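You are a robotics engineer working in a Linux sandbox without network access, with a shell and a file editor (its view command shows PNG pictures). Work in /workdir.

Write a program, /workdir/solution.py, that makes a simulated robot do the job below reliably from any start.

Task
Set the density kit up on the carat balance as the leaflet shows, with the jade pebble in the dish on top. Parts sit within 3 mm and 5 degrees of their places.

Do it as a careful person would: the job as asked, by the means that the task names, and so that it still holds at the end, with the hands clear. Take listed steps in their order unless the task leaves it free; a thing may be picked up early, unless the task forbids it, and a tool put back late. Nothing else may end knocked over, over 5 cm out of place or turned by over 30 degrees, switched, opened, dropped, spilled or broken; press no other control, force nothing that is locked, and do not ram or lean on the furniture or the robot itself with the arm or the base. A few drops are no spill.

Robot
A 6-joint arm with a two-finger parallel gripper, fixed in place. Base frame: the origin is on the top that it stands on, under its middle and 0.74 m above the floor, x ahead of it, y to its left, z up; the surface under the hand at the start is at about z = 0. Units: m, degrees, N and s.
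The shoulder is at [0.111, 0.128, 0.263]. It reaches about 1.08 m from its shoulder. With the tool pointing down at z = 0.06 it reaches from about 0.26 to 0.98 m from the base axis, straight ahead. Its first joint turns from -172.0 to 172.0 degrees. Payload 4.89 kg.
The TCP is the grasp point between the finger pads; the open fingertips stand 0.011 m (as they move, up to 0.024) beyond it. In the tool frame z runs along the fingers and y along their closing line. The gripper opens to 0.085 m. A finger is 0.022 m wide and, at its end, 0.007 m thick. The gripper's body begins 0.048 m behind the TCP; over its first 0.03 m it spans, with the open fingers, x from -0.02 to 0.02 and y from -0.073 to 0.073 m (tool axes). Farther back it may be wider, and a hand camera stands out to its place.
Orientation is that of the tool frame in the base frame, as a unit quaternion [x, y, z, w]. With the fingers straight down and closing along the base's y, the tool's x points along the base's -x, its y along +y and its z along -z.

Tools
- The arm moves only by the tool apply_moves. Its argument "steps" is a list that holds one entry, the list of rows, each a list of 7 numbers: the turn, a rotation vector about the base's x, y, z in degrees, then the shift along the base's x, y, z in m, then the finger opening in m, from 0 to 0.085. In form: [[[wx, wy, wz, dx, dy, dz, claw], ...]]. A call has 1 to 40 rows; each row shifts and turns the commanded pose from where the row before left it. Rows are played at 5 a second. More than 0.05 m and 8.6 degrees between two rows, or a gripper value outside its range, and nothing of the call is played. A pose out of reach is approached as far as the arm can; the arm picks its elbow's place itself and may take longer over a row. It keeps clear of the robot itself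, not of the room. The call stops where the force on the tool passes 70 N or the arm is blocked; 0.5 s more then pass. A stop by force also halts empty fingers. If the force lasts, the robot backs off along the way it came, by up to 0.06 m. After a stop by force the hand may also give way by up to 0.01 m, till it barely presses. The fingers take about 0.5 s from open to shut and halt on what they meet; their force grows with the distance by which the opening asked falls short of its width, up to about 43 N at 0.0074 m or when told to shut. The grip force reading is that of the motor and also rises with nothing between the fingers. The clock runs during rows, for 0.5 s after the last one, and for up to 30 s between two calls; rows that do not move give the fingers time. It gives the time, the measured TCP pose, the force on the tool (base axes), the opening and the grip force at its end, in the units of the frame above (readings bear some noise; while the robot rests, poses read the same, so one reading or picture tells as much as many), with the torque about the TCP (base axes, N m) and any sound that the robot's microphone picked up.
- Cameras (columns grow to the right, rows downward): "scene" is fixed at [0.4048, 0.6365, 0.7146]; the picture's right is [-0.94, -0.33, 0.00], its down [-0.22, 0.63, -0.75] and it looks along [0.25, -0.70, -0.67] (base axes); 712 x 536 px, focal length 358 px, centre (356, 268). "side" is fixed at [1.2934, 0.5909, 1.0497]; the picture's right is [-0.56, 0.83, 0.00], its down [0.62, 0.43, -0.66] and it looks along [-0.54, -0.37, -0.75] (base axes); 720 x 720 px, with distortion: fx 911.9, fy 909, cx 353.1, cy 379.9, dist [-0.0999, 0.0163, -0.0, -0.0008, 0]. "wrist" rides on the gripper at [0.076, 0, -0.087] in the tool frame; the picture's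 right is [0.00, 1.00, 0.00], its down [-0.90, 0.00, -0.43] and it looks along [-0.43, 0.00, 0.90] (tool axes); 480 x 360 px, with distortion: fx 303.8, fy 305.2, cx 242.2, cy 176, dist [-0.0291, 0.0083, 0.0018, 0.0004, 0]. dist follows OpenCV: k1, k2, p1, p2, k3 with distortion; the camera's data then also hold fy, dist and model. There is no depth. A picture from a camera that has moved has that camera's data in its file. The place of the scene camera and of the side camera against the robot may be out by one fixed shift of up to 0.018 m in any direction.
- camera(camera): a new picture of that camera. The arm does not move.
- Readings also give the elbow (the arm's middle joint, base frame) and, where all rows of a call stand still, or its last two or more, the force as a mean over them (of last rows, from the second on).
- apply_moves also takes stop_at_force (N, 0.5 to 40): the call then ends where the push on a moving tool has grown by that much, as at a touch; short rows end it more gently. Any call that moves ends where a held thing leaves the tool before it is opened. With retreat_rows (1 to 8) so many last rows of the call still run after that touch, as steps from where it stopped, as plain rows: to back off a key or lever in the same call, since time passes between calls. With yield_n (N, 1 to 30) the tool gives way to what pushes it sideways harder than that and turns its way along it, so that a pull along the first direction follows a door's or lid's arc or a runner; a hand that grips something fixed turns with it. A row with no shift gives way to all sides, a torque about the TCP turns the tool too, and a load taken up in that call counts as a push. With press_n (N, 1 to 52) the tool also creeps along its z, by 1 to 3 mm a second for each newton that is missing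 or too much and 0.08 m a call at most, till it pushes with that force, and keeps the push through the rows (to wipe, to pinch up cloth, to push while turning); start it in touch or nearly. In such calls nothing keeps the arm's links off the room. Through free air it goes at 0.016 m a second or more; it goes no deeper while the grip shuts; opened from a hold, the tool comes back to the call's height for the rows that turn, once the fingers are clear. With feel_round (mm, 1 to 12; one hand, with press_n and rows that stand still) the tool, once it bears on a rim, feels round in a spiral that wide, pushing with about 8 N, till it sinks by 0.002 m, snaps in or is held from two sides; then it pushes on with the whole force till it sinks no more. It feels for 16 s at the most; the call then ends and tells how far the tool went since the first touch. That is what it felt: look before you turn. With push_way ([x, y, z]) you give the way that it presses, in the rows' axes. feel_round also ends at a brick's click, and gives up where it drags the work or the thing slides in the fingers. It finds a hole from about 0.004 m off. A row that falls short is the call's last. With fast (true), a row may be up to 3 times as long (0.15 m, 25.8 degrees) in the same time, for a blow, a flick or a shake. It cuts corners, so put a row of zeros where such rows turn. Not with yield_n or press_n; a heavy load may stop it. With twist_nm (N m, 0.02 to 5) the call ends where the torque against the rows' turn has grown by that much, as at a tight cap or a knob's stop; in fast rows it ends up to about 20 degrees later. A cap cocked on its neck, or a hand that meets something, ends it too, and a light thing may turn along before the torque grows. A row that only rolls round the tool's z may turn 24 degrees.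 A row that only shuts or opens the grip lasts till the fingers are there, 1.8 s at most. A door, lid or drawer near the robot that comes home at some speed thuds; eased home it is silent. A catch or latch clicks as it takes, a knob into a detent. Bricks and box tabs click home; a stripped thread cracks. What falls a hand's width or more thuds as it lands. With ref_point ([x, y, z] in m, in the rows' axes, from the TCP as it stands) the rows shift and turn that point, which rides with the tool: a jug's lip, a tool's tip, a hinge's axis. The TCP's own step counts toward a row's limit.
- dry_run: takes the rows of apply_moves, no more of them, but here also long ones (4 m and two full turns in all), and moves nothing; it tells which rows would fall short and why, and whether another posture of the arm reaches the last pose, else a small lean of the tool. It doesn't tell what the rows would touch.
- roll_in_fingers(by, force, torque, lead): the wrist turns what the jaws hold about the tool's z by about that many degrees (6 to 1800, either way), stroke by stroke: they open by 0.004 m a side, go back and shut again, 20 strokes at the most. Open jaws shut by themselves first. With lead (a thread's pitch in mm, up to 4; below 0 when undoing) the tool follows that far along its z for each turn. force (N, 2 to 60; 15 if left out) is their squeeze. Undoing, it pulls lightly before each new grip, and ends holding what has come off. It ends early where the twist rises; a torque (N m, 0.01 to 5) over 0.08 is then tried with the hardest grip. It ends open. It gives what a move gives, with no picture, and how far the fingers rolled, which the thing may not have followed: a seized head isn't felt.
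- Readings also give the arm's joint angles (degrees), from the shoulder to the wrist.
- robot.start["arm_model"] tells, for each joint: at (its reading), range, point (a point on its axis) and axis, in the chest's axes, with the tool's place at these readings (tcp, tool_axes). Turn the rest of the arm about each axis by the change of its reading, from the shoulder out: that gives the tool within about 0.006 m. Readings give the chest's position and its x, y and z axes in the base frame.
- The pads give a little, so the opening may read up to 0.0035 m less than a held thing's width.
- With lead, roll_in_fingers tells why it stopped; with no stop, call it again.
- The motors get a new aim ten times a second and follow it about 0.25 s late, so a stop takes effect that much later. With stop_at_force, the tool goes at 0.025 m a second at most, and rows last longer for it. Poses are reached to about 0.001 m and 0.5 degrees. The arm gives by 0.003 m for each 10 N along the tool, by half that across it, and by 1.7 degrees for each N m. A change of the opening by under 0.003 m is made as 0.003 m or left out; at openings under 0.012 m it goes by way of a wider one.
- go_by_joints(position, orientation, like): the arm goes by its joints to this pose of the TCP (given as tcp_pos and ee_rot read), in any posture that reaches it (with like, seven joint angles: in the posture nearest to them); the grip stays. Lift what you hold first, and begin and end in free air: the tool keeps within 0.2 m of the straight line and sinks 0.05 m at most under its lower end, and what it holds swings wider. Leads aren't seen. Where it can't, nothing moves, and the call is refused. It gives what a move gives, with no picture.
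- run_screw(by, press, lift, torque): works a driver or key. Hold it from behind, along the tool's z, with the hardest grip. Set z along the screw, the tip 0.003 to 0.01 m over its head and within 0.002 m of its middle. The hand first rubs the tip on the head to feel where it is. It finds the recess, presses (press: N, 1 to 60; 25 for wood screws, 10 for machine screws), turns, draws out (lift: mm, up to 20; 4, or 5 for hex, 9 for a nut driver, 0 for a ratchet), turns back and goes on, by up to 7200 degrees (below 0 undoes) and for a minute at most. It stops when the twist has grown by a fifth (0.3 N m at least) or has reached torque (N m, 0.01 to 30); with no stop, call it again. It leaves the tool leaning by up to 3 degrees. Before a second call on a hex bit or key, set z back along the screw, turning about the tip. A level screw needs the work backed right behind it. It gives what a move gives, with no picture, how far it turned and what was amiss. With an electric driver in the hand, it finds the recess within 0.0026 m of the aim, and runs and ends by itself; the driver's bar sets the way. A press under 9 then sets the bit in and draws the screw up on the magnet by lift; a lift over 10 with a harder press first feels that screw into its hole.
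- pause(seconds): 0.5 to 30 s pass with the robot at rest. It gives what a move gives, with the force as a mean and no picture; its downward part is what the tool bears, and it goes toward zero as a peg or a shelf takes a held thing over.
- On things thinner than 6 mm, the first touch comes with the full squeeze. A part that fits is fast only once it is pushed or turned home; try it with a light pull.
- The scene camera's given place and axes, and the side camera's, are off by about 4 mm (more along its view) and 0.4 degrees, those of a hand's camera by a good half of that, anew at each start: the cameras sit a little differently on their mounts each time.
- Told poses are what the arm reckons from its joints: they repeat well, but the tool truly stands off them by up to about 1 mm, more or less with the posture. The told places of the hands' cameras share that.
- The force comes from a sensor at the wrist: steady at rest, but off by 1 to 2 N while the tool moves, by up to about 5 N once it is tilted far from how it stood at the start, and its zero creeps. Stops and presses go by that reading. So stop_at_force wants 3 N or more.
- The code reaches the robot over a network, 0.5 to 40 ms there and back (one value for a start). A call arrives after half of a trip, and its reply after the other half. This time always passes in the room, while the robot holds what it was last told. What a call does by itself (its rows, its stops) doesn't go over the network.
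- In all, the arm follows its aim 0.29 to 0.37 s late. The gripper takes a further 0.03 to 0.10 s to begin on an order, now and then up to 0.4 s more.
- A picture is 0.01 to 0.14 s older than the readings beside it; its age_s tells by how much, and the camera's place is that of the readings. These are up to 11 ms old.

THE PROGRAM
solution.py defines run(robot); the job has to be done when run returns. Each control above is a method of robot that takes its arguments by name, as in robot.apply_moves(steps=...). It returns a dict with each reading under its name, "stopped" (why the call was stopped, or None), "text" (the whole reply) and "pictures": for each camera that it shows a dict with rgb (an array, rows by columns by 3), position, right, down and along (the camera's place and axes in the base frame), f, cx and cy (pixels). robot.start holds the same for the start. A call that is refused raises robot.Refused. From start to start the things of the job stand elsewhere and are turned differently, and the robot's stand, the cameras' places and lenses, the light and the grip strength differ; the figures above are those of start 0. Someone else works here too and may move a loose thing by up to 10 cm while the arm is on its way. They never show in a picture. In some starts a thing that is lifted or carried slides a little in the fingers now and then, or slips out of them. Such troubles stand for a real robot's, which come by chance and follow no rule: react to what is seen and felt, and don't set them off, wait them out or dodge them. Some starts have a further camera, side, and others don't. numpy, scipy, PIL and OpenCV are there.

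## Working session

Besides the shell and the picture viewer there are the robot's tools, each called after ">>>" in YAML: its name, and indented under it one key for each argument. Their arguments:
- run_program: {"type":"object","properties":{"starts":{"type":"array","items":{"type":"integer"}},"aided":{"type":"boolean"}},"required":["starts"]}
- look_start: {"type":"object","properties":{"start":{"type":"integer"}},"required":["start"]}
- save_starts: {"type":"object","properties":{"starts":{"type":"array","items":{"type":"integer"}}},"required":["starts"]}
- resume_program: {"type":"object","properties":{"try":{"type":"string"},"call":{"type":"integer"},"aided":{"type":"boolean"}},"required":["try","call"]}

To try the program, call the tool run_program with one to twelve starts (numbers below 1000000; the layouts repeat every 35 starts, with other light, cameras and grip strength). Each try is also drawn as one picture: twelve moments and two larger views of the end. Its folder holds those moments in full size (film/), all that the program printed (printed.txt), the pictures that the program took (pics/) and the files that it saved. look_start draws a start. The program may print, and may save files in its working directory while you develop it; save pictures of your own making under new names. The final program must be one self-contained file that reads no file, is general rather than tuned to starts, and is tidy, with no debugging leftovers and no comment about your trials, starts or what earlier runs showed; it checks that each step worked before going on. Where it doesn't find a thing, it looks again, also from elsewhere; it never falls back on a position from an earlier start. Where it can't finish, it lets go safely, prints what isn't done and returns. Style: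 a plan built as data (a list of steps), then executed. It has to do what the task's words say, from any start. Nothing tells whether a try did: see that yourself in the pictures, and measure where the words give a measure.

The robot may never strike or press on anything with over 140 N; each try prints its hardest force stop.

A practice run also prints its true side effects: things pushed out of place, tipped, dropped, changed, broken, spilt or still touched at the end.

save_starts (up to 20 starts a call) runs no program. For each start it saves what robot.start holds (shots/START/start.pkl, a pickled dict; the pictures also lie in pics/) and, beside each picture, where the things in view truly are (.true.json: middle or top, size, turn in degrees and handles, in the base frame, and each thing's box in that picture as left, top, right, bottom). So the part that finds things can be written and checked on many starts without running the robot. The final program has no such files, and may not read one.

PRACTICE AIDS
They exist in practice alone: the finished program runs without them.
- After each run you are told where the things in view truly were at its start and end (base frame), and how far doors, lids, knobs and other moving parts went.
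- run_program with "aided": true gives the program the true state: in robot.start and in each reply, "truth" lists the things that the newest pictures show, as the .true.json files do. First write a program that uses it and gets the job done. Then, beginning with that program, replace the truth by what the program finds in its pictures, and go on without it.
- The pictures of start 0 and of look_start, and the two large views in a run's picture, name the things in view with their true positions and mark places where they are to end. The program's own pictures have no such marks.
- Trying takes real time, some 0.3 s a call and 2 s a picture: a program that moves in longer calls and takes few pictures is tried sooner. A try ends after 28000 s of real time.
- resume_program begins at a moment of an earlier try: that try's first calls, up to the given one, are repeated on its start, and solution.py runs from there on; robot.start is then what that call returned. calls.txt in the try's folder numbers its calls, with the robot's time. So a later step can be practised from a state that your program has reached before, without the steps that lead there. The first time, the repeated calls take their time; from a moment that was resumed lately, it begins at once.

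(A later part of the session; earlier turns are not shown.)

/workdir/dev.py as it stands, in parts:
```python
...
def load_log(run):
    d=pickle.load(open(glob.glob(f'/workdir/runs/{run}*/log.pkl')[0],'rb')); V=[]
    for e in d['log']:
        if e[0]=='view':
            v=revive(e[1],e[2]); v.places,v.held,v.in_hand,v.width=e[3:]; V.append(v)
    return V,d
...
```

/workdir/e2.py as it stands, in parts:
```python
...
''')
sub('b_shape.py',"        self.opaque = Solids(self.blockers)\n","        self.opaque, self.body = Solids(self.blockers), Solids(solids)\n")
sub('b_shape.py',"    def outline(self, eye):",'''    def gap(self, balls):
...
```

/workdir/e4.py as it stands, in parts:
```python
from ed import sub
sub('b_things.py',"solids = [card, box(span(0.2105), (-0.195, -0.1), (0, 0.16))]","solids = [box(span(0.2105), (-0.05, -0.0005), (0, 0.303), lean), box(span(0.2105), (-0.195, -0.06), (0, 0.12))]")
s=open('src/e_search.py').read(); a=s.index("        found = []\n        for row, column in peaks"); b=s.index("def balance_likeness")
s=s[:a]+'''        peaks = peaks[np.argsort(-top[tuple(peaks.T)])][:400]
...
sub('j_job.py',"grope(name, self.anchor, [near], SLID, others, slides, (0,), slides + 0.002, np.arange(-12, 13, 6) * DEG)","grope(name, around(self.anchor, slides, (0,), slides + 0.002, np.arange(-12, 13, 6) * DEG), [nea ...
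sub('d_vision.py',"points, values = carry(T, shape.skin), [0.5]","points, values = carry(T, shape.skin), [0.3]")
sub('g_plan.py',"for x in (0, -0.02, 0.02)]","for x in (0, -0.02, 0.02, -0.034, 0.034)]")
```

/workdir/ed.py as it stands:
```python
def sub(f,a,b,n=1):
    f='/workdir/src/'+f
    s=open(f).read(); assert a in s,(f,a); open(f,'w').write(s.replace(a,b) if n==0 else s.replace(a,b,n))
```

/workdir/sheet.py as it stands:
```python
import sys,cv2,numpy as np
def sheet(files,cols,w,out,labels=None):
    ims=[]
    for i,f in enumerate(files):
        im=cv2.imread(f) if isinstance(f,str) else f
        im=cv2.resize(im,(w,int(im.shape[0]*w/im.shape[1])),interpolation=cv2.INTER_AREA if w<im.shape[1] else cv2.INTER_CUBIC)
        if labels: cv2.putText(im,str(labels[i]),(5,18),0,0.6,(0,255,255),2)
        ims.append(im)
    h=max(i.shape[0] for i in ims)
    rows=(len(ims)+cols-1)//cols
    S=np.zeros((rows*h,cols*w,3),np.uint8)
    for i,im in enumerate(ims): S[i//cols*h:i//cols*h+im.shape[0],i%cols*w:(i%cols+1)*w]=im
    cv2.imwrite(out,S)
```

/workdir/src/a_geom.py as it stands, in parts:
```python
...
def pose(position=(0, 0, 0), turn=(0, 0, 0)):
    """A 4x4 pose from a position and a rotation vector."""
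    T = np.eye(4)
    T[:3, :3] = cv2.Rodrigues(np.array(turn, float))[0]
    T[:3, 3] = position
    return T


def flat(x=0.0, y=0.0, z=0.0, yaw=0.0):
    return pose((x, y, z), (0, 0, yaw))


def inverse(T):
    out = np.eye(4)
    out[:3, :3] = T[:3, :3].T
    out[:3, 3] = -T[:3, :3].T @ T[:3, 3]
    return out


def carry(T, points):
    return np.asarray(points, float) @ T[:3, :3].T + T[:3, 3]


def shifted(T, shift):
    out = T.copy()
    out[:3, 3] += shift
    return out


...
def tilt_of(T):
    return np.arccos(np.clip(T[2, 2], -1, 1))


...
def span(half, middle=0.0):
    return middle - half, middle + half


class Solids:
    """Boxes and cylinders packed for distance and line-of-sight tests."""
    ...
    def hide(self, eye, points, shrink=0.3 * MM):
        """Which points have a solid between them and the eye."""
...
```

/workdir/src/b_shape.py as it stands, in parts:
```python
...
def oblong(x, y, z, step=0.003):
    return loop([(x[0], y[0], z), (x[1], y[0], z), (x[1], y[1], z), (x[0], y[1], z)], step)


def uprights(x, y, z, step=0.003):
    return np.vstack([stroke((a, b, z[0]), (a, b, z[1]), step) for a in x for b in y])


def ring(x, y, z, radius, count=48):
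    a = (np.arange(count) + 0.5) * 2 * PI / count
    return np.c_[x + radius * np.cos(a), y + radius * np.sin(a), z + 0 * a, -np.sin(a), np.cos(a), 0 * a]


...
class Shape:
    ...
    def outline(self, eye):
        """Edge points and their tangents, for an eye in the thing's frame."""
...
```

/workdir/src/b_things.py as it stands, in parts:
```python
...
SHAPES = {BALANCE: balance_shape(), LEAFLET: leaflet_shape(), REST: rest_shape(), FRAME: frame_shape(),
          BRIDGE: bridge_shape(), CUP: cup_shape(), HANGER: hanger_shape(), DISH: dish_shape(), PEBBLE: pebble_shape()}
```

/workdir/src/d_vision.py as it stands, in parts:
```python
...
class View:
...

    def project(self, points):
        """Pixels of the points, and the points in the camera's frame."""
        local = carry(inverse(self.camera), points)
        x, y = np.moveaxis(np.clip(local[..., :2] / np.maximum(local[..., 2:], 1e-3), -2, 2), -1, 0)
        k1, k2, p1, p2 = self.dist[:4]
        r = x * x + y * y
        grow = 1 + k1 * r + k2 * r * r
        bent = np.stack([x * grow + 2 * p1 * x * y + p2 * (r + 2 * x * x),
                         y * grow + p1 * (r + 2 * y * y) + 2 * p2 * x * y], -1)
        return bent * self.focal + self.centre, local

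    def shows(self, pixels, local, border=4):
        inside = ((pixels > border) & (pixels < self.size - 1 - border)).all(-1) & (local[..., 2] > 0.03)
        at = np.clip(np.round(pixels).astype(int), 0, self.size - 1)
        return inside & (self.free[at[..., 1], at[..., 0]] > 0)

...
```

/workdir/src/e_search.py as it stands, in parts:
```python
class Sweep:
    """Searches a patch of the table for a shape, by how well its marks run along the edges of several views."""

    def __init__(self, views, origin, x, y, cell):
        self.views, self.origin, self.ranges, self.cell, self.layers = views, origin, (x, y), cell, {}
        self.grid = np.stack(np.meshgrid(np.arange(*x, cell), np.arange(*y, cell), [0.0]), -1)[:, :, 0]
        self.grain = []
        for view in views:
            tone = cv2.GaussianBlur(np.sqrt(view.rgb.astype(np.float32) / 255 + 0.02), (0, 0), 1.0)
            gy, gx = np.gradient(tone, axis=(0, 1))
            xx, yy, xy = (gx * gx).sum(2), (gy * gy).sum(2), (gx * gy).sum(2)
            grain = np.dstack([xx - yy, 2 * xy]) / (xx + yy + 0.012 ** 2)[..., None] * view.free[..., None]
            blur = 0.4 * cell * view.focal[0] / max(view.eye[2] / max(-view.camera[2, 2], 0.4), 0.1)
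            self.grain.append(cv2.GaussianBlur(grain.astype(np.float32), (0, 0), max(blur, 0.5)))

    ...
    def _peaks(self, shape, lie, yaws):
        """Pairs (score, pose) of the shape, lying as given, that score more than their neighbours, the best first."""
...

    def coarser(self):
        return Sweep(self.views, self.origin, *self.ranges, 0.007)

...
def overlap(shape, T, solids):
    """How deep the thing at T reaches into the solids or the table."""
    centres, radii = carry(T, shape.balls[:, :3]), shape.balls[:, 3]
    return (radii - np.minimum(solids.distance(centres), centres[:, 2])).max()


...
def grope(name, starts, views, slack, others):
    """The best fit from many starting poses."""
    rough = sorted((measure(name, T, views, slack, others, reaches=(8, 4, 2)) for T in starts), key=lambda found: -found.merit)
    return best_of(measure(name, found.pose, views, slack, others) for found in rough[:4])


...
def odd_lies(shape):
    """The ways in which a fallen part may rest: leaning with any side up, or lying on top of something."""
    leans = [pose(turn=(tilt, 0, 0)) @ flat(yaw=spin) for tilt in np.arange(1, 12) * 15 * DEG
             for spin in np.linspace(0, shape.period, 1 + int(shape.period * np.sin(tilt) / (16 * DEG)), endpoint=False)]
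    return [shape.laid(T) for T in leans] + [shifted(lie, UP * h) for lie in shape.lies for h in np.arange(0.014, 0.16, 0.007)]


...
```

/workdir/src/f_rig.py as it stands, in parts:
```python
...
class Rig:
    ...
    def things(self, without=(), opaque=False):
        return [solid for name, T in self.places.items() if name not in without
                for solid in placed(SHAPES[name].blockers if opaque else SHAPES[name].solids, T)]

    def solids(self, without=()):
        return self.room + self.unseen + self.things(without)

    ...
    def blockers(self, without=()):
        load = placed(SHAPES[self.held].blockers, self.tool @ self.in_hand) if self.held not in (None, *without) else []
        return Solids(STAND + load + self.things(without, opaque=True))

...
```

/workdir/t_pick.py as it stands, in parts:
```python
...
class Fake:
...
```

```bash
cd /workdir && cat src/j_job.py; cat src/x_debug.py src/x_drop.py src/x_resume.py
```

```text
# ---------------------------------------------------------------- doing the job

AS_GRIPPED = np.array([1.5 * MM, 1.0 * MM, 0.1 * MM, 0.2 * DEG, 0.2 * DEG, 1.0 * DEG])
SLID = np.array([0.004, 0.001, 0.004, 1.0 * DEG, 5 * DEG, 1.5 * DEG])
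BEARER = np.array([MM, MM, 0.1 * MM, 0.03 * DEG, 0.03 * DEG, 0.3 * DEG])


def next_nudge(misses):
    """The sideways offset from the measured seat that is likeliest to go in, given those that met the rim."""
    grid = np.stack(np.meshgrid(*[np.linspace(-3, 3, 31) * MM] * 2), -1)
    belief = np.exp(-0.5 * (grid ** 2).sum(2) / (0.9 * MM) ** 2)
    for miss in misses:
        belief *= 1 - 0.75 * np.exp(-(((grid - miss) ** 2).sum(2) / (1.1 * MM) ** 2) ** 2)
    return np.r_[grid.reshape(-1, 2)[np.argmax(ndimage.gaussian_filter(belief, 3))], 0]


class Job(Picker):
    """Moves the parts one by one."""

    def __init__(self, robot):
        super().__init__(robot)
        self.grasp, self.taken_from, self.held_width, self.anchor = None, np.eye(4), 0.0, np.eye(4)
        self.fallen = set()

    # ---- taking

    def take(self, step, grip):
        """Grips the part and lifts it clear of its neighbours."""
        name, T = step.part, self.places[step.part]
        way, rise = way_in(name, T, T @ grip.pose), self.rise(name, T)
        self.grip(grip.opening)
        self.go(self.overhead(way[0], rise - (way[0] - way[-1])[2, 3]))
        self.confirm(name)
        self.move(way[0], CARRY)
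        T = self.confirm(name)
        way = way_in(name, T, T @ grip.pose)
        self.settle(way[0], tries=1)
        if not self.play(timed(way, NEAR), stop_at_force=5):
            raise Trouble(f'the fingers met something on their way down to the {name}')
        self.settle(T @ grip.pose, tries=2)
        self.grip(grip.width - step.squeeze)
        self.note('gripped', name, None)
        if not -0.006 < self.width - grip.width < 0.006 or self.width < self.claw + 0.0008:
            self.grip(grip.opening)
            raise Trouble(f"the jaws didn't close on the {name}")
        self.held, self.grasp, self.held_width, self.taken_from = name, grip, self.width, self.places.pop(name)
        self.anchor = inverse(self.tool) @ T
        self.anchor[1, 3] = inverse(grip.pose)[1, 3]
        self.in_hand = self.anchor
        start = self.tool.copy()
        self.move(shifted(start, UP * 0.015), NEAR / 2)
        self.ascend(self.overhead(start, rise))
        self.check_hand()

    def holding(self):
        return self.width > max(self.held_width - 0.004, self.claw + 0.0008)

    def check_hand(self):
        """Makes sure that the part is still in the fingers, and measures how it sits there. Returns the view."""
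        if not self.holding():
            raise Trouble(f'the {self.held} is no longer in the fingers')
        view = self.look()
        if self.held != PEBBLE:
            self.measure_in_hand(view)
        return view

    def measure_in_hand(self, view):
        """The anchor is how the part was gripped. It moves only where the picture clearly shows that the part has slid."""
        name, near = self.held, copy.copy(view)
        near.tool = np.eye(4)
        others = Solids(placed(self.things(opaque=True), inverse(view.tool)))
        found = measure(name, self.anchor, [near], AS_GRIPPED, others)
        self.note('in hand', name, found)
        if found.support < 0.76:
            slides = np.arange(-0.012, 0.0121, 0.004)
            slid = grope(name, around(self.anchor, slides, (0,), slides + 0.002, np.arange(-12, 13, 6) * DEG), [near], SLID, others)
            self.note('in hand?', name, slid)
            if slid.support > max(found.support + 0.12, 0.52) and slid.merit > found.merit:
                found, self.anchor = slid, slid.pose
                self.note('event', name, 'slid')
        if found.support > 0.4:
            self.in_hand = found.pose

    # ---- putting

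    def bring(self, place):
        """Moves the held part straight to this pose, if the hand has room there."""
        goal = place @ inverse(self.in_hand)
        if self.arm.clearance(line(self.tool, goal), self.grasp.hand, Solids([TABLE] + self.solids())).min() < -0.002:
            raise Trouble(f'the {self.held} has slid so far that the hand has no room')
        self.move(goal, stop_at_force=8)

    def lower(self, place, force=4):
        """Lowers the held part straight down to the height of this pose. False if it touches before."""
        down = place[2, 3] - (self.tool @ self.in_hand)[2, 3]
        return self.play(timed(line(self.tool, shifted(self.tool, UP * down)), CREEP), stop_at_force=force)

    def aim_at(self, step, target):
        """The target, after the held part and the thing that is to bear it have been measured in one picture."""
        view, T = self.check_hand(), self.places[step.onto]
        found = fit(SHAPES[step.onto], T, [view], BEARER, (4, 3, 2, 1.5, 1.5), self.blockers([step.onto]))
        self.note('target', step.onto, found)
        if found.seen > 0.25 and found.support < 0.3:
            raise Trouble(f"the {step.onto} can't be seen in the same place any more")
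        return found.pose @ inverse(T) @ target if found.seen > 0.1 and found.support > 0.45 else target

    def seat(self, step, target):
        """Lowers the held part onto its seat and lets go; where it meets a rim, tries a little to the side."""
        name, rise, misses = step.part, self.rise(step.part, target), []
        clear, joint = step.entry + 0.003, (0, 0, step.meets)
        self.go(shifted(target, UP * rise) @ inverse(self.in_hand))
        self.aim_at(step, target)
        self.bring(shifted(target, UP * min(rise, step.entry + 0.015)))
        self.check_hand()
        while len(misses) < 10:
            self.bring(shifted(target, UP * clear))
            aim = self.aim_at(step, target)
            self.settle(shifted(aim, next_nudge(misses) + UP * clear) @ inverse(self.in_hand), carry(self.in_hand, joint))
            self.note('aligned', name, aim)
            for force in (4, 6, 6):
                before = self.tool[2, 3]
                home = self.lower(aim, force)
                self.note('lowered', name, aim)
                height = misfit(name, self.tool @ self.in_hand, aim)[1]
                if home or height < 0.0015 or before - self.tool[2, 3] < 0.0007:
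                    break
            self.check_hand()
            sideways, height, angle = misfit(name, self.tool @ self.in_hand, aim)
            if sideways < 0.003 and height < max(0.002, 0.5 * step.entry) and angle < 4 * DEG:
                return self.release(shifted(aim, -UP * step.drop))
            self.note('event', name, f'not in: {sideways:.4f} {height:.4f} {angle / DEG:.1f}')
            misses.append((carry(self.tool @ self.in_hand, joint) - carry(aim, joint))[:2])
            self.move(shifted(self.tool, UP * (clear + 0.001 - min(height, step.entry))), NEAR / 2)
        raise Trouble(f"the {name} doesn't go onto its seat")

    def set_down(self, place):
        """Lays the held part on the table and lets go."""
        self.go(self.overhead(place @ inverse(self.in_hand), self.rise(self.held, place)))
        self.check_hand()
        self.bring(shifted(place, UP * 0.012))
        self.check_hand()
        self.settle(shifted(place, UP * 0.008) @ inverse(self.in_hand), tries=2)
        self.lower(shifted(place, UP * -0.002))
        self.release(place)

    def release(self, T):
        name, self.held = self.held, None
        self.places[name] = T
        self.grip(self.grasp.opening)
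        way = way_in(name, T, self.tool)
        self.move(backed(self.tool), NEAR * 0.7)
        self.ascend(self.raised(self.tool, (way[0] - self.tool)[2, 3] + 0.01))
        self.grip(OPEN)

    # ---- with an empty hand

    def reach_for(self, poses, opening, without):
        """Brings the tool, with the jaws at this opening, to 2 cm behind the one of the poses that suits the arm best."""
        solids, roll = Solids([TABLE] + self.solids([without])), self.arm.solve(self.tool[None])[0][0, 5]
        costs = []
        for T in poses:
            gap = self.arm.clearance(line(T, backed(T)) + line(backed(T), self.overhead(backed(T))), hand_balls(opening), solids).min()
            costs.append(np.inf if gap < 0.001 else 5 * (1 + T[2, 2]) + 0.1 * abs(self.arm.solve(T[None])[0][0, 5] - roll))
        if not np.isfinite(min(costs)):
            raise Unable(f'there is no room to touch the {without}')
        T = poses[np.argmin(costs)]
        self.go(self.overhead(backed(T)))
        self.grip(opening)
        self.confirm(without)
        self.move(backed(T), CARRY)
        self.move(between(T, backed(T), 0.5), stop_at_force=5)
        return T

    def feel_cup(self):
        """The two ends of the clear cup look alike, so the shut fingers feel whether its upper end is the open one."""
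        shape, T = SHAPES[CUP], self.places[CUP]
        turned = T @ pose(2 * shape.middle, (PI, 0, 0))
        upright, upside_down = (T, turned) if T[2, 2] > 0 else (turned, T)
        inside = carry(upright, (0, 0, 0.063))
        poses = [tool_pose(inside, yaw, pitch) @ pose((0, 0, -fingertip(0)))
                 for yaw in np.arange(12) * 30 * DEG for pitch in (0, 20 * DEG, -20 * DEG)]
        goal = self.reach_for(poses, 0.0, CUP)
        is_open = self.play(timed(line(self.tool, goal), 2 * CREEP), stop_at_force=4)
        self.note('event', CUP, f'felt open={is_open} {apart(self.tool, goal)[0]:.4f}')
        self.places[CUP] = upright if is_open else upside_down
        self.move(backed(goal))
        if is_open:
            self.fallen.discard(CUP)

    def centre_pebble(self):
        """The fingers don't fit into the dish. One of them passes just above its rim and pushes the pebble to the middle."""
        dish, T, opening = self.places[DISH], self.places[PEBBLE], 0.05
        offset = (T - dish)[:3, 3] * (1, 1, 0)
        heading = np.arctan2(offset[1], offset[0])
        radius = np.hypot(*(PEBBLE_RADII * (np.cos(heading - yaw_of(T)), np.sin(heading - yaw_of(T)))))
        end = np.r_[dish[:2, 3], heights(SHAPES[DISH].balls, dish)[1] + 0.0018 + fingertip(opening)]
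        end += unit(offset) * (radius - opening / 2)
        start = self.reach_for([tool_pose(end + offset + 0.005 * unit(offset), heading + s * PI / 2) for s in SIDES], opening, PEBBLE)
        self.settle(shifted(start, UP * 0.005), tries=2)
        self.move(start, 2 * CREEP, stop_at_force=3)
        self.move(shifted(start, end - start[:3, 3]), CREEP, stop_at_force=3)
        self.move(shifted(self.tool, 0.003 * unit(offset)), 2 * CREEP)
        self.move(backed(self.tool))

    # ---- after a trouble

    def withdraw(self):
        """Takes the tool up till the hand is above all that stands near it, and opens it if it is empty."""
        ends, solids = (backed(self.tool), shifted(self.tool, UP * 0.04)), Solids(self.solids())
        back, up = (self.arm.clearance(line(self.tool, B)[1:], self.balls(), solids).min() for B in ends)
        if not self.held and back > up + MM and up < 0.01:
            self.move(ends[0])
        near = [heights(SHAPES[name].balls, T)[1] for name, T in self.places.items()
                if name != LEAFLET and np.linalg.norm((T - self.tool)[:2, 3]) < 0.2]
        self.ascend(self.overhead(self.tool, max(near, default=0) + 0.04 - heights(self.balls(), self.tool)[0]))
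        if not self.held:
            self.grip(OPEN)

    def free_hand(self):
        """Gets the hand clear, and sets down what it still holds."""
        self.play([], rest=4)
        if self.held and not self.holding():
            self.note('event', self.held, f'slipped {(self.tool @ self.in_hand)[:3, 3].round(3)}')
            self.places[self.held] = flat(*carry(self.tool @ self.in_hand, SHAPES[self.held].middle)[:2])
            self.lost.add(self.held)
            self.fallen.add(self.held)
            self.held = None
        self.withdraw()
        if self.held:
            self.check_hand()
            name, T = self.held, self.tool @ self.in_hand
            grips = [Grip(inverse(self.in_hand), self.grasp.width, self.grasp.opening, 0.0, 0.0)]
            for lie in [*stopovers(name, self.taken_from), as_it_lies(name, self.taken_from), as_it_lies(name, T)]:
                move = self.choose(name, T, grips, sum(self.free_spots(name, self.taken_from[:3, 3], lie), []))
                if move:
                    return self.set_down(move.target)
            raise Unable(f'there is no room to set the {name} down')

    def let_go(self):
        """Ends with an empty hand that is clear of everything."""
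        for _ in range(3):
            with contextlib.suppress(Trouble, Unable, self.robot.Refused):
                return self.free_hand()
        with contextlib.suppress(Trouble, self.robot.Refused):
            if self.held:
                self.play(timed(line(self.tool, shifted(self.tool, -UP * heights(self.balls(), self.tool)[0])), NEAR), stop_at_force=4)
                self.release(self.tool @ self.in_hand)

    # ---- the steps

    def move_part(self, step):
        """Takes the part to its seat (True); if no grip serves for that, to a free spot from where one may (False)."""
        name = step.part
        self.locate(name)
        if name == CUP and name in self.fallen and abs(self.places[CUP][2, 2]) > 0.9:
            self.feel_cup()
        if self.on_seat(step, self.places[name]):
            return True
        move = self.next_move(step, self.places[name], may_seat=name != CUP or name not in self.fallen)
        if move is None:
            raise Unable(f'there is no room to grip the {name}')
        self.note('chosen' if move.to_seat else 'event', name, move.grip, '' if move.to_seat else f'regrasp {tilt_of(move.target) / DEG:.0f}')
        self.take(step, move.grip)
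        if move.to_seat:
            self.seat(step, move.target)
        else:
            self.set_down(move.target)
        return move.to_seat

    def review(self, plan):
        """Looks at the parts seated so far from the top down, and strikes off those that aren't on their seats."""
        while self.seated:
            step = plan[len(self.seated) - 1]
            if self.is_seated(step, self.look_at(step.part, 3)) is not False:
                return
            self.note('event', step.part, 'not seated')
            self.seated.pop()

    def is_off_centre(self):
        return np.linalg.norm((self.places[PEBBLE] - self.places[DISH])[:2, 3]) > 0.0022

    def carry_out(self, plan):
        tries, troubled = collections.Counter(), False
        while troubled or len(self.seated) < len(plan) or (self.is_off_centre() and tries[PEBBLE] < 6):
            step = plan[min(len(self.seated), len(plan) - 1)]
            tries[step.part] += 1
            if tries[step.part] > 12:
                raise Unable(f"the {step.part} doesn't get onto its seat")
            try:
                if troubled:
                    self.free_hand()
                    self.review(plan)
                    troubled = False
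                elif PEBBLE in self.seated:
                    self.centre_pebble()
                    self.review(plan)
                elif self.move_part(step):
                    self.seated.append(step.part)
                    self.review(plan)
            except Trouble as trouble:
                print(f'{trouble}; trying again')
                self.note('trouble', step.part, '')
                troubled = True

    def inspect(self, plan):
        """The steps that a last look from all round doesn't show as done."""
        views = self.look_round(carry(self.places[BALANCE], (0, 0, 0.13)), 0.3, 4, self.seated)
        return [step for step in plan if self.is_seated(step, views) is False]


def run(robot):
    job = Job(robot)
    try:
        job.survey()
        job.carry_out(PLAN)
        undone = job.inspect(PLAN)
    except (Trouble, Unable, robot.Refused) as reason:
        print(f'Stopped: {reason}.')
        undone = PLAN[len(job.seated):]
    job.let_go()
    for step in undone:
        print(f'Not done: put {step.words}.')
    if not undone:
        print('The density kit is set up, with the pebble in the dish.')


import pickle, traceback, time
np.set_printoptions(suppress=True, linewidth=170)
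LOG = []
_look = Rig.look
def look(self):
    v = _look(self)
    LOG.append(('view', {k: x for k, x in vars(v).items() if k != 'light'}, self.mount.copy(), dict(self.places), self.held, self.in_hand.copy(), self.width))
    return v
Rig.look = look
def short(T): return f'{(T[:3,3]*1000).round(1)} y{yaw_of(T)/DEG:.1f} t{tilt_of(T)/DEG:.1f}'
def diff(A, B): return f'd{((A[:3,3]-B[:3,3])*1000).round(1)} r{(rotvec(A[:3,:3]@B[:3,:3].T)/DEG).round(1)}'
CALLS = [0]
def note(self, what, name, x, *more):
    if what == 'reply':
        self.reply = x; CALLS[0] += 1
        n = sum(e[0] == 'view' for e in LOG)
        open('moves.txt', 'a').write(f"{CALLS[0]+n} n{len(name)} d{(name[:,3:6].sum(0)*1000).round(1)} r{name[:,:3].sum(0).round(1)} c{name[-1,6]:.4f} -> {(self.tool[:3,3]*1000).round(1)} w{x['gripper_width']} F{x['force']} {str(x['stopped'])[:40]}\n")
        return
    n = sum(e[0] == 'view' for e in LOG)
    t = f'[{n-1}|{CALLS[0]+n}] {what} {name} '
    if isinstance(x, Fit):
        ref = self.anchor if what[:7] == 'in hand' else self.places.get(name)
        t += f's{x.support:.2f} n{x.seen:.1f} c{x.tinted:.1f} ' + (diff(x.pose, ref) if ref is not None and what not in ('seek','seated') else short(x.pose))
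    elif isinstance(x, Grip):
        T = self.places[name] @ x.pose
        t += f'at {(x.pose[:3,3]*1000).round()} w{x.width} o{x.opening:.3f} lean {np.arccos(-T[2,2])/DEG:.0f} cost {x.cost:.1f}'
    elif what in ('aligned', 'lowered'):
        t += diff(self.tool @ self.in_hand, x) + f" F{self.reply.get('mean force', self.reply['force'])} {str(self.reply['stopped'])[:18]}"
    elif x is None:
        t += f"w{self.width} claw{self.claw:.4f} f{self.reply['gripper_force']} F{self.reply['force']}"
    else: t += str(x)
    if what == 'calibrate':
        X = inverse(MOUNT) @ self.mount; t += f' mount {(X[:3,3]*1000).round(1)} {(rotvec(X)/DEG).round(2)}'
    t += ' '.join(['', *map(str, more)])
    LOG.append(('note', t, x.pose if isinstance(x, (Fit, Grip)) else x))
    open('notes.txt', 'a').write(t + '\n')
    if what in ('gone', 'event') and 'slid' not in t: print(t[:90])
Rig.note = note
_run = run
def run(robot):
    try: _run(robot)
    except Exception: print(traceback.format_exc()[-600:])
    pickle.dump(dict(log=LOG, start={k: v for k, v in robot.start.items() if k != 'pictures'}), open('log.pkl', 'wb'))


# development only: lets each listed part go once in mid-carry, to practise the recovery
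import random
DROPS = {FRAME: 1, BRIDGE: 1, CUP: 1, HANGER: 1, DISH: 1, PEBBLE: 1}
_follow = Rig.follow
def follow(self, path, speed, **options):
    if self.held and speed == CARRY and DROPS.get(self.held):
        DROPS[self.held] -= 1
        rows = timed(path, speed)
        k = random.randint(1, max(1, int(len(rows) * 0.9)))
        self.play(rows[:k], rest=0)
        claw, self.claw = self.claw, min(self.width + 0.014, OPEN)
        self.play(rows[k:k + 2], rest=2)
        self.grip(claw)
        raise Trouble('dropped')
    return _follow(self, path, speed, **options)
Rig.follow = follow

def restore(robot, run, view):
    d = pickle.load(open(f'/workdir/runs/{run}/log.pkl', 'rb'))
    e = [e for e in d['log'] if e[0] == 'view'][view]
    s0 = pickle.load(open(f"/workdir/shots/{run.split('start')[1]}/start.pkl", 'rb'))
    now = robot.start
    class R:
        Refused = robot.Refused
        start = s0
        apply_moves = staticmethod(robot.apply_moves); camera = staticmethod(robot.camera)
    j = Job(R)
    j.tool, j.width = told_pose(now), now['gripper_width']
    j.mount[:] = e[2]; j.places = dict(e[3]); j.bench = j.places[BALANCE]; j.held = e[4]; j.in_hand = j.anchor = e[5]
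    j.room.append(box(span(2), (-1, -0.41), (0, 2), j.bench))
    j.claw = min(j.width, OPEN)
    return j
```

```bash
cd /workdir && cat dev.py t_odd.py ed.py show.py t_pick.py; cat runs/024_start111/notes.txt | tail -30
```

```text
import pickle,sys,json,glob,os,time
for f in sorted(glob.glob('/workdir/src/[a-w]_*.py')): exec(compile(open(f).read(),f,'exec'))
from sheet import sheet
np.set_printoptions(suppress=True,linewidth=170)
def overlay(view,shape,T,others=None,z=3,pad=15,size=None):
    pts,pix,loc,n=project_edges(shape,T,view,unhidden(shape,T,view,others))
    im=cv2.resize(view.rgb[...,::-1],None,fx=z,fy=z,interpolation=cv2.INTER_CUBIC)
    if not len(pix): return im
    for u in pix: cv2.circle(im,(int(round(((u[0]+.5)*z-.5)*8)),int(round(((u[1]+.5)*z-.5)*8))),8,(0,255,255),-1,cv2.LINE_AA,3)
    c=(pix.min(0)+pix.max(0))/2*z; h=((pix.max(0)-pix.min(0)).max()/2+pad)*z
    h=int(h); im=cv2.copyMakeBorder(im,h+9,h+9,h+9,h+9,0); c=c.astype(int)+h+9
    return im[c[1]-h:c[1]+h,c[0]-h:c[0]+h]
def shot_truth(s):
    T={}
    for f in glob.glob(f'/workdir/shots/{s}/pics/*.true.json'):
        for t in json.load(open(f))['things']: T[t['name']]=t
    return T
def bal_true(t): return flat(*t['centre'][:2],0,(t['yaw']-180)*DEG)@flat(0,-.032)

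def revive(d,mount=None):
    v=View.__new__(View); v.__dict__.update(d)
    v.light=cv2.GaussianBlur((v.rgb.astype(np.float32)/255)**2.2,(0,0),0.7)
    if mount is not None: v.mount=mount
    return v
def load_survey(s):
    f=sorted(glob.glob(f'/workdir/runs/*_start{s}/survey.pkl'))[-1]
    d=pickle.load(open(f,'rb')); m=d['views'][0]['mount'].copy()
    d['views']=[revive(v,m) for v in d['views']]; d['scene']=revive(d['scene']); d['mount']=m
    arm=Arm(d['start'])
    for v in d['views']: v.cover(np.c_[arm.solve(v.tool[None])[3][0], np.full(5, 0.075)])
    return d
def bgr(v): return np.ascontiguousarray(v.rgb[...,::-1])
def load_log(run):
    d=pickle.load(open(glob.glob(f'/workdir/runs/{run}*/log.pkl')[0],'rb')); V=[]
    for e in d['log']:
        if e[0]=='view':
            v=revive(e[1],e[2]); v.places,v.held,v.in_hand,v.width=e[3:]; V.append(v)
    return V,d
def full(v,items,z=2):
    im=cv2.resize(bgr(v),None,fx=z,fy=z,interpolation=cv2.INTER_CUBIC)
    for k,(n,T) in enumerate(items):
        oth=Solids([x for m,P in items if m!=n for x in placed(SHAPES[m].blockers,P)])
        pix=project_edges(SHAPES[n],T,v,unhidden(SHAPES[n],T,v,oth))[1]
        for u in pix: cv2.circle(im,(int(round(((u[0]+.5)*z-.5)*8)),int(round(((u[1]+.5)*z-.5)*8))),8,[(0,255,255),(0,0,255),(0,255,0),(255,0,255)][k%4],-1,cv2.LINE_AA,3)
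    return im
def scene_of(v,names=None):
    it=[(v.held,v.tool@v.in_hand)] if v.held else []
    return it+[(n,T) for n,T in v.places.items() if names is None or n in names]
from t_pick import *
from multiprocessing import Pool
def one(a):
    run,name,k,a0,p=a
    V,d=load_log(run); j=Job(Fake(int(run[9:]))); j.places=dict(V[a0].places); j.bench=j.places[BALANCE]; j.seated=[s.part for s in PLAN[:k]]
    views=V[a0:a0+4]; t0=time.time()
    centre=carry(j.places[name],SHAPES[name].middle)*(1,1,0)
    near=Sweep(views,shifted(j.bench,centre-j.bench[:3,3]),span(.26),span(.26),.004); top=Sweep(views,j.bench@flat(z=PLATE_TOP),span(.15),span(.15),.004)
    F=search(name,[near,top],j.blockers([name]),Solids(STAND+j.things([name,CUP])))
    return f'{run} {time.time()-t0:.0f}s '+' | '.join(f'{f.merit:.2f} e{np.linalg.norm(carry(f.pose,SHAPES[name].middle)-p)*1000:.0f} t{tilt_of(f.pose)/DEG:.0f}' for f in F[:7])
if __name__=='__main__':
    cv2.setNumThreads(1)
    with Pool(2) as P: print('\n'.join(P.map(one,[('024_start104',CUP,2,66,(.084,-.605,.132)),('024_start109',FRAME,0,18,(.799,-.009,.026)),('024_start111',FRAME,0,18,(.776,-.026,.092)),('024_start113',BRIDGE,1,59,(.056,-.906,.018))],1)))
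def sub(f,a,b,n=1):
    f='/workdir/src/'+f
    s=open(f).read(); assert a in s,(f,a); open(f,'w').write(s.replace(a,b) if n==0 else s.replace(a,b,n))
from dev import *
run=sys.argv[1]; V,d=load_log(run); idx=[int(a) for a in sys.argv[2:] if a.lstrip('-').isdigit()]; names=[a for a in sys.argv[2:] if not a.lstrip('-').isdigit()]
ims=[]
for i in idx:
    v=V[i]; nxt=V[min(i+1,len(V)-1)] if i>=0 else v
    it=([(v.held,v.tool@(nxt.in_hand if nxt.held==v.held else v.in_hand))] if v.held else [])+[(n,T) for n,T in v.places.items() if n in names]
    im=full(v,it,2 if len(idx)<=2 else 1) if len(idx)<=2 else cv2.resize(full(v,it,2),(480,360) if len(idx)>4 else (720,540),interpolation=cv2.INTER_AREA)
    cv2.putText(im,str(i),(4,18),0,.6,(255,255,255),2); ims.append(im)
c=2 if len(idx)<=4 else 3
while len(ims)%c: ims.append(ims[0]*0)
cv2.imwrite('v/a.png',np.vstack([np.hstack(ims[i:i+c]) for i in range(0,len(ims),c)]))
from dev import *
class Fake:
    def __init__(s,k): s.start=pickle.load(open(f'shots/{k}/start.pkl','rb'))
def plan(j,step,n=4):
    t0=time.time(); name=step.part; T=j.places[name]; o=f'{name} tilt {tilt_of(T)/DEG:.0f}'
    for _ in range(n):
        m=j.next_move(step,T)
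        if m is None: o+=' NONE'; break
        g,P,seat=m.grip,m.target,m.to_seat
        o+=f' |w{g.width} z{g.pose[2,3]:.3f} lean {np.arccos(-(T@g.pose)[2,2])/DEG:.0f}>{np.arccos(-(P@g.pose)[2,2])/DEG:.0f} '+('seat' if seat else f't{tilt_of(P)/DEG:.0f} {P[:2,3].round(2)}')
        if seat: break
        T=P
        if name==DISH and abs(tilt_of(P)/DEG-75)<1: T=flat(*P[:2,3])
    print(o,f'{time.time()-t0:.1f}s',flush=True)
if __name__=='__main__':
    V,d=load_log('014_start13'); j=Job(Fake(13)); j.places=dict(V[62].places); j.bench=j.places[BALANCE]; j.seated=[FRAME,BRIDGE,CUP]
    plan(j,PLAN[3])
    V,d=load_log('014_start1'); j=Job(Fake(1)); base=dict(V[74].places); j.bench=base[BALANCE]; j.places=base; j.seated=[s.part for s in PLAN[:5]]
    plan(j,PLAN[5])
    for k,step in enumerate(PLAN):
        for lie in SHAPES[step.part].lies:
            for yaw in (0.3,1.9):
                j.places={n:T for n,T in base.items() if n in (BALANCE,LEAFLET,REST,*[s.part for s in PLAN[:k]])}
                j.seated=[s.part for s in PLAN[:k]]
                j.places[step.part]=flat(.38,.08,0,yaw)@lie
                plan(j,step)
[8|19] seek leaflet s0.78 n1.7 c1.0 [ 677.7 -181.    -0.9] y0.2 t0.1
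[8|19] seek hanger rest s0.82 n2.3 c0.6 [391.5 -74.7  -1.5] y-1.6 t0.1
[8|19] seek bridge s0.65 n4.2 c0.9 [799.8 111.1  -0.7] y57.2 t0.1
[8|19] seek hanger s0.79 n4.5 c0.9 [387.1 -10.6  -0.7] y17.0 t0.1
[8|19] seek frame s0.79 n4.3 c1.0 [789.4 -55.4  -0.8] y19.5 t0.1
[8|19] seek pebble s1.00 n2.5 c1.0 [315.  188.1  -0.6] y-174.3 t0.0
[8|19] seek dish s0.70 n3.0 c1.0 [432.4  24.   -1.3] y-1.6 t0.1
[8|19] seek cup s0.77 n4.8 c1.0 [927.6 106.6  -0.4] y4.9 t0.1
[12|27] calibrate balance s0.77 n6.0 c1.0 d[-0.1 -0.2  0.3] r[-0.  0. -0.] mount [0.7 0.9 5.1] [-0.09 -0.02  0.1 ]
[14|31] locate frame s0.76 n1.4 c1.0 d[-0.4 -0.3  0.3] r[-0.  -0.  -0.1]
[14|31] chosen frame at [ 54.   0. 123.] w0.0078 o0.034 lean 0 cost 0.0 
[15|34] hover frame s0.78 n0.7 c1.0 d[0.1 0.3 0. ] r[ 0.  -0.   0.1]
[16|36] hover frame s0.80 n0.7 c1.0 d[0.3 0.1 0. ] r[ 0. -0. -0.]
[16|41] gripped frame w0.0081 claw0.0000 f24.8 F[0.1, 0.3, 0.0]
[17|44] in hand frame s0.86 n0.5 c1.0 d[0.2 0.4 0. ] r[-0.1 -0.1  0.2]
[17|47] trouble frame 
[17|48] event frame slipped [ 0.622 -0.019  0.119]
[21|57] seek frame s0.36 n2.6 c1.0 [ 632.3 -113.3   75.2] y180.0 t92.9
[27|69] seek frame s0.37 n1.2 c1.0 [ 697.8 -106.2   56.2] y91.9 t90.0
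[33|81] seek frame s0.34 n2.2 c1.0 [ 681.  -179.3   56.5] y118.1 t90.0
[39|93] seek frame s0.30 n4.9 c1.0 [498.  -98.2 119.3] y131.7 t90.0
```

```bash
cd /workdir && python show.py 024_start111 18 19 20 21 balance
```

```text
(no output)
```

View /workdir/v/a.png

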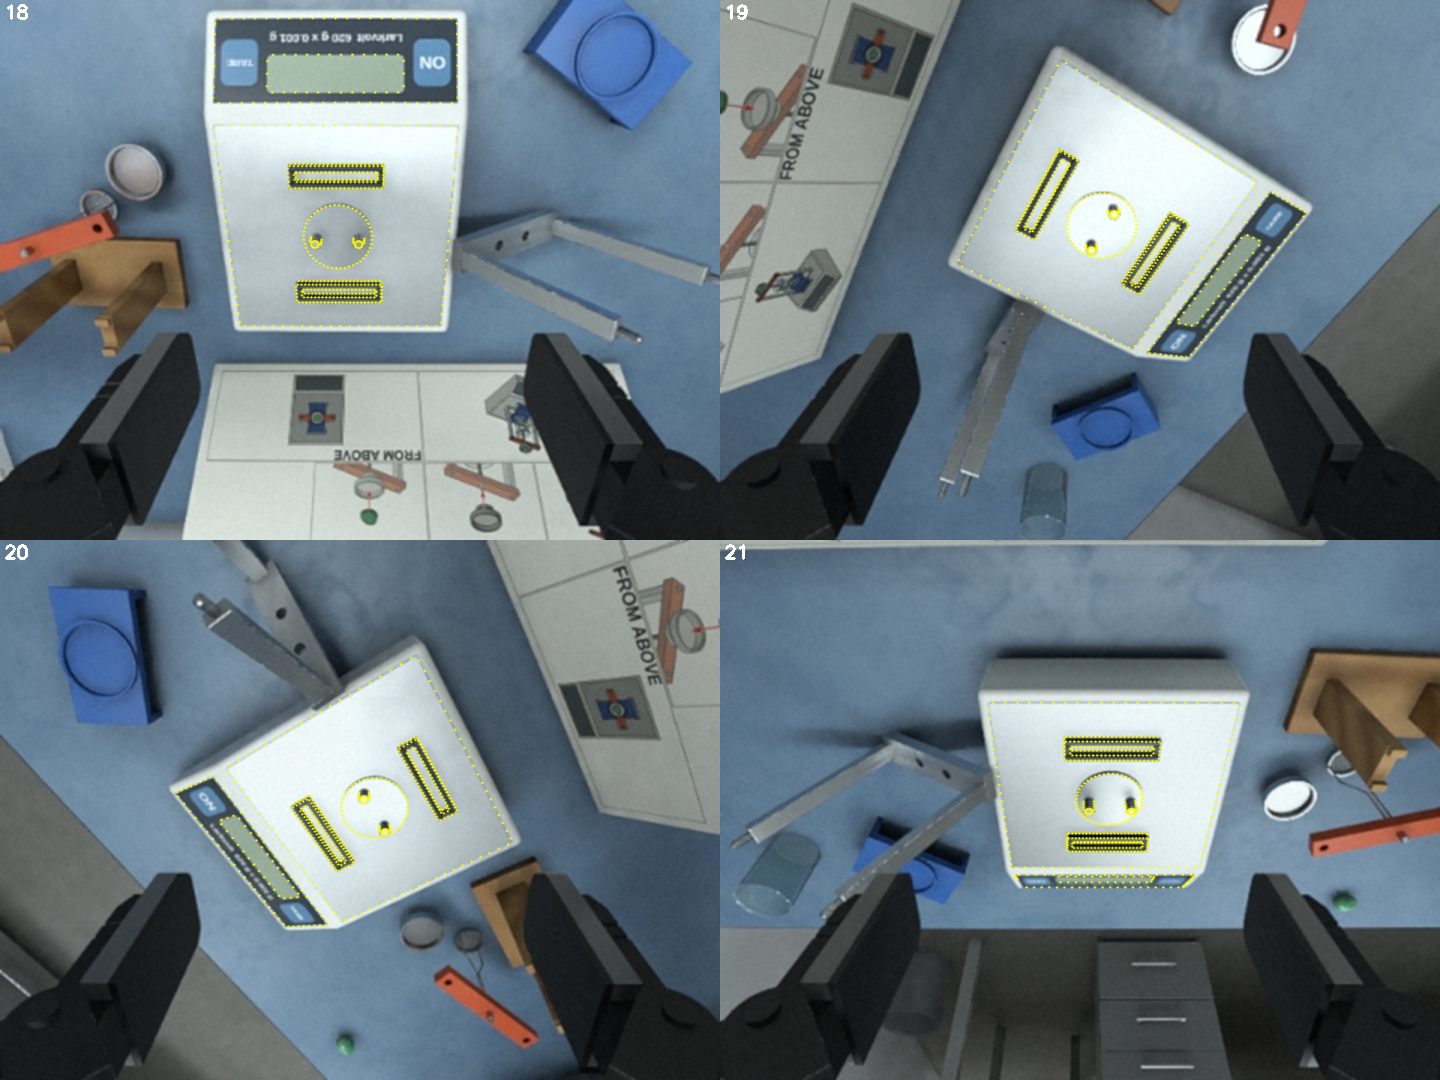

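```bash
cd /workdir && cat > t_odd2.py <<'E'
from t_pick import *
V,d=load_log('024_start111'); j=Job(Fake(111)); j.places=dict(V[18].places); j.bench=j.places[BALANCE]
views=V[18:22]; name=FRAME; sh=SHAPES[name]
p=np.array((.776,-.026,.092)); oth=j.blockers([name]); avoid=Solids(STAND+j.things([name]))
starts=[]
for yaw in np.arange(0,360,15)*DEG:
    for t in (25,35):
        R=flat(yaw=yaw)@pose(turn=(0,t*DEG,0)); starts.append(shifted(R,p-carry(R,sh.middle)))
f=grope(name,starts,views,LOOSE,oth); print(f.merit,f.pose.round(3),tilt_of(f.pose)/DEG,overlap(sh,f.pose,avoid))
centre=carry(j.places[name],sh.middle)*(1,1,0)
near=Sweep(views,shifted(j.bench,centre-j.bench[:3,3]),span(.26),span(.26),.007)
t0=time.time(); L=odd_lies(sh); print(len(L))
import heapq
P=list(heapq.merge(*(near._peaks(sh,l,None) for l in L),key=lambda q:-q[0])); print(time.time()-t0,len(P))
k=0;n=0
for i,(s,T) in enumerate(P[:20000]):
    ok=abs(overlap(sh,T,avoid))<0.02; n+=ok
    e=np.linalg.norm(carry(T,sh.middle)-carry(f.pose,sh.middle)); a=np.arccos(min(1,T[:3,2]@f.pose[:3,2]))/DEG
    if (ok and n<6) or (e<.02 and a<20): print(i,n,ok,f'{s:.3f} e{e*1000:.0f} a{a:.0f} t{tilt_of(T)/DEG:.0f}',carry(T,sh.middle).round(3)); k+=1
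    if k>14: break
E
OMP_NUM_THREADS=1 python t_odd2.py
```

```text
0.660169894043151 [[ 0.835 -0.045  0.549  0.737]
 [ 0.038  0.999  0.024 -0.028]
 [-0.549  0.     0.836  0.032]
 [ 0.     0.     0.     1.   ]] 33.31872828049124 0.0006798768100718198
151
23.068135261535645 16464
0 1 True 0.329 e209 a60 t93 [ 0.572 -0.013  0.059]
1 2 True 0.326 e208 a60 t93 [ 0.572 -0.041  0.066]
2 3 True 0.326 e210 a60 t93 [ 0.572 -0.048  0.059]
4 4 True 0.324 e208 a60 t93 [ 0.572 -0.02   0.066]
7 5 True 0.319 e156 a126 t93 [ 0.628 -0.013  0.052]
358 186 True 0.204 e3 a4 t30 [ 0.775 -0.027  0.092]
1143 707 True 0.157 e3 a12 t45 [ 0.775 -0.027  0.092]
1352 856 True 0.150 e13 a16 t30 [ 0.768 -0.034  0.091]
1582 1006 True 0.144 e18 a15 t30 [ 0.768 -0.041  0.091]
2122 1375 True 0.131 e9 a19 t45 [ 0.775 -0.034  0.092]
```

```bash
cd /workdir && python - <<'E'
from ed import sub
sub('d_vision.py','''    def project(self, points):''','''    def unexplained(self, places):
        """Per pixel, whether it is free and lies off the edges of these things."""
        mask = self.free.copy()
        for name, T in places.items():
            points = SHAPES[name].outline(carry(inverse(T), self.eye))[0]
            pixels, local = self.project(carry(T, np.vstack([points, SHAPES[name].corners])))
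            for pixel, depth in zip(pixels[local[:, 2] > 0.03], local[local[:, 2] > 0.03, 2]):
                cv2.circle(mask, tuple(np.round(pixel).astype(int).tolist()), int(2 + 0.004 * self.focal[0] / depth), 0, -1)
        return mask

    def project(self, points):''')
sub('b_shape.py' if False else 'b_things.py','XXXX','XXXX') if False else None
E
grep -n "class Shape" -A3 src/*.py | head -3; grep -n "self.tubes = np.vstack" src/*.py
```

```text
src/b_shape.py:35:class Shape:
src/b_shape.py-36-    """A thing in its own frame: solids to keep clear of, and the edges that a camera sees of it.
src/b_shape.py-37-
src/b_shape.py:51:        self.tubes = np.vstack([np.zeros((0, 4)), *tubes])
```

```bash
cd /workdir && python - <<'E'
from ed import sub
sub('d_vision.py','SHAPES[name].corners','SHAPES[name].creases')
sub('b_shape.py','''        self.tubes = np.vstack([np.zeros((0, 4)), *tubes])
''','''        self.tubes = np.vstack([np.zeros((0, 4)), *tubes])
        self.creases = np.vstack([np.zeros((0, 3))] + [box_edges(S, half) for S, half, is_round in self.blockers if not is_round])
''')
sub('b_shape.py','''def ring(''','''def box_edges(S, half):
    x, y, z = map(span, half)
    return carry(S, np.vstack([oblong(x, y, z[0], 0.005), oblong(x, y, z[1], 0.005), uprights(x, y, z, 0.005)])[:, :3])


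def ring(''')
sub('e_search.py','''    def __init__(self, views, origin, x, y, cell):''','''    def __init__(self, views, origin, x, y, cell, known=None):''')
sub('e_search.py','''view.free[..., None]''','''view.unexplained(known or {})[..., None]''')
sub('e_search.py','''    def coarser(self):
        return Sweep(self.views, self.origin, *self.ranges, 0.007)''','''    def coarser(self, known):
        return Sweep(self.views, self.origin, *self.ranges, 0.007, known)''')
E
cat > t_odd2.py <<'E'
from t_pick import *
from multiprocessing import Pool
import heapq
def one(a):
  run,name,k,a0,p=a; o=run+'\n'
  V,d=load_log(run); j=Job(Fake(int(run[9:]))); j.places=dict(V[a0].places); j.bench=j.places[BALANCE]
  views=V[a0:a0+4]; sh=SHAPES[name]; avoid=Solids(STAND+j.things([name,CUP]))
  centre=carry(j.places[name],sh.middle)*(1,1,0)
  for known in ({}, {n:T for n,T in j.places.items() if n not in (name,CUP)}):
    near=Sweep(views,shifted(j.bench,centre-j.bench[:3,3]),span(.26),span(.26),.007,known)
    t0=time.time(); L=odd_lies(sh)
    P=list(heapq.merge(*(near._peaks(sh,l,None) for l in L),key=lambda q:-q[0])); o+=f' {time.time()-t0:.0f}s'
    k=0;n=0
    for i,(s,T) in enumerate(P[:20000]):
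        ok=abs(overlap(sh,T,avoid))<0.02; n+=ok
        e=np.linalg.norm(carry(T,sh.middle)-p)
        if ok and (n<2 or e<.02): o+=f' | #{n} {s:.3f} e{e*1000:.0f} t{tilt_of(T)/DEG:.0f}'; k+=1
        if k>5: break
    o+='\n'
  return o
if __name__=='__main__':
    cv2.setNumThreads(1)
    with Pool(2) as P: print(''.join(P.map(one,[('024_start104',CUP,2,66,(.084,-.605,.132)),('024_start109',FRAME,0,18,(.799,-.009,.026)),('024_start111',FRAME,0,18,(.776,-.026,.092)),('024_start113',BRIDGE,1,59,(.056,-.906,.018))],1)))
E
OMP_NUM_THREADS=1 python t_odd2.py
```

```text
024_start104
 6s | #1 0.348 e234 t30 | #32 0.190 e8 t0 | #36 0.186 e9 t0 | #43 0.178 e12 t0 | #71 0.152 e14 t0 | #413 0.096 e17 t89
 5s | #1 0.172 e234 t30 | #892 0.031 e17 t0 | #1031 0.027 e1 t0 | #1324 0.021 e20 t89 | #1352 0.021 e14 t89 | #1372 0.020 e8 t89
024_start109
 25s | #1 0.406 e20 t90 | #2 0.395 e14 t90 | #3 0.392 e13 t93 | #4 0.379 e14 t93 | #6 0.356 e13 t90 | #11 0.341 e17 t93
 25s | #1 0.303 e20 t90 | #2 0.295 e15 t93 | #3 0.294 e14 t90 | #4 0.273 e14 t93 | #5 0.271 e13 t90 | #7 0.254 e17 t93
024_start111
 25s | #1 0.329 e207 t93 | #186 0.204 e2 t30 | #697 0.157 e11 t15 | #707 0.157 e2 t45 | #733 0.155 e11 t15 | #856 0.150 e12 t30
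 25s | #1 0.262 e348 t90 | #5 0.188 e6 t30 | #25 0.154 e11 t15 | #26 0.154 e13 t45 | #39 0.148 e11 t15 | #80 0.140 e8 t0
024_start113
 26s | #1 0.787 e13 t15 | #2 0.768 e13 t15 | #3 0.758 e14 t0 | #4 0.750 e13 t15 | #5 0.741 e13 t30 | #6 0.732 e8 t165
 26s | #1 0.787 e13 t15 | #2 0.768 e13 t15 | #3 0.758 e14 t0 | #4 0.750 e13 t15 | #5 0.741 e13 t30 | #6 0.732 e8 t165
```

```bash
cd /workdir && sed -i 's/for known in ({}, {n:T for n,T in j.places.items() if n not in (name,CUP)}):/for known in ({n:T for n,T in j.places.items() if n in (BALANCE,LEAFLET,REST)},):/' t_odd2.py && OMP_NUM_THREADS=1 python t_odd2.py
```

```text
024_start104
 6s | #1 0.348 e234 t30 | #221 0.068 e8 t0 | #226 0.068 e9 t0 | #357 0.057 e14 t0 | #368 0.056 e17 t0 | #464 0.051 e17 t90
024_start109
 25s | #1 0.406 e20 t90 | #2 0.395 e14 t90 | #3 0.392 e13 t93 | #4 0.379 e14 t93 | #5 0.356 e13 t90 | #6 0.341 e17 t93
024_start111
 27s | #1 0.269 e176 t75 | #20 0.189 e6 t30 | #61 0.157 e13 t45 | #66 0.156 e11 t15 | #82 0.151 e11 t15 | #162 0.139 e14 t0
024_start113
 27s | #1 0.787 e13 t15 | #2 0.768 e13 t15 | #3 0.758 e14 t0 | #4 0.750 e13 t15 | #5 0.741 e13 t30 | #6 0.732 e8 t165
```

```bash
cd /workdir && python - <<'E'
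from ed import sub
import re
s=open('src/d_vision.py').read()
a=s.index('    def unexplained'); b=s.index('    def project(self')
s=s[:a]+'''    def unexplained(self, solids):
        """Per pixel, whether it is free and lies off the visible edges of the larger boxes among the solids."""
        mask, large = self.free.copy(), ~solids.round & (solids.half.max(1) > 0.02)
        for axes, centre, half in zip(solids.axes[large], solids.centre[large], solids.half[large]):
            x, y, z = map(span, half)
            points = np.vstack([oblong(x, y, z[0]), oblong(x, y, z[1]), uprights(x, y, z)])[:, :3] @ axes.T + centre
            pixels, local = self.project(points[~solids.hide(self.eye, points, MM)])
            shown = self.shows(pixels, local)
            for pixel, depth in zip(np.round(pixels[shown]).astype(int).tolist(), local[shown, 2]):
                cv2.circle(mask, pixel, int(2 + 0.004 * self.focal[0] / depth), 0, -1)
        return mask

'''+s[b:]
open('src/d_vision.py','w').write(s)
s=open('src/b_shape.py').read()
s=re.sub(r'        self.creases = .*\n','',s); a=s.index('def box_edges'); b=s.index('def ring(')
open('src/b_shape.py','w').write(s[:a]+s[b:])
sub('e_search.py','known=None','known=Solids([])')
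sub('e_search.py','unexplained(known or {})','unexplained(known)')
E
sed -i 's/for known in ({n:T for n,T in j.places.items() if n in (BALANCE,LEAFLET,REST)},):/for known in (j.blockers([name,CUP]),):/' t_odd2.py && OMP_NUM_THREADS=1 python t_odd2.py
```

```text
024_start104
 5s | #1 0.348 e234 t30 | #27 0.135 e9 t0 | #35 0.129 e8 t0 | #61 0.114 e12 t0 | #94 0.101 e14 t0 | #528 0.054 e17 t89
024_start109
 24s | #1 0.325 e20 t90 | #2 0.321 e14 t90 | #3 0.318 e15 t93 | #4 0.296 e15 t93 | #5 0.276 e13 t90 | #6 0.267 e15 t75
024_start111
 24s | #1 0.262 e348 t90 | #6 0.188 e6 t30 | #28 0.156 e2 t45 | #34 0.154 e11 t15 | #55 0.149 e11 t15 | #105 0.140 e8 t0
024_start113
 25s | #1 0.787 e13 t15 | #2 0.768 e13 t15 | #3 0.758 e14 t0 | #4 0.750 e13 t15 | #5 0.741 e13 t30 | #6 0.732 e8 t165
```

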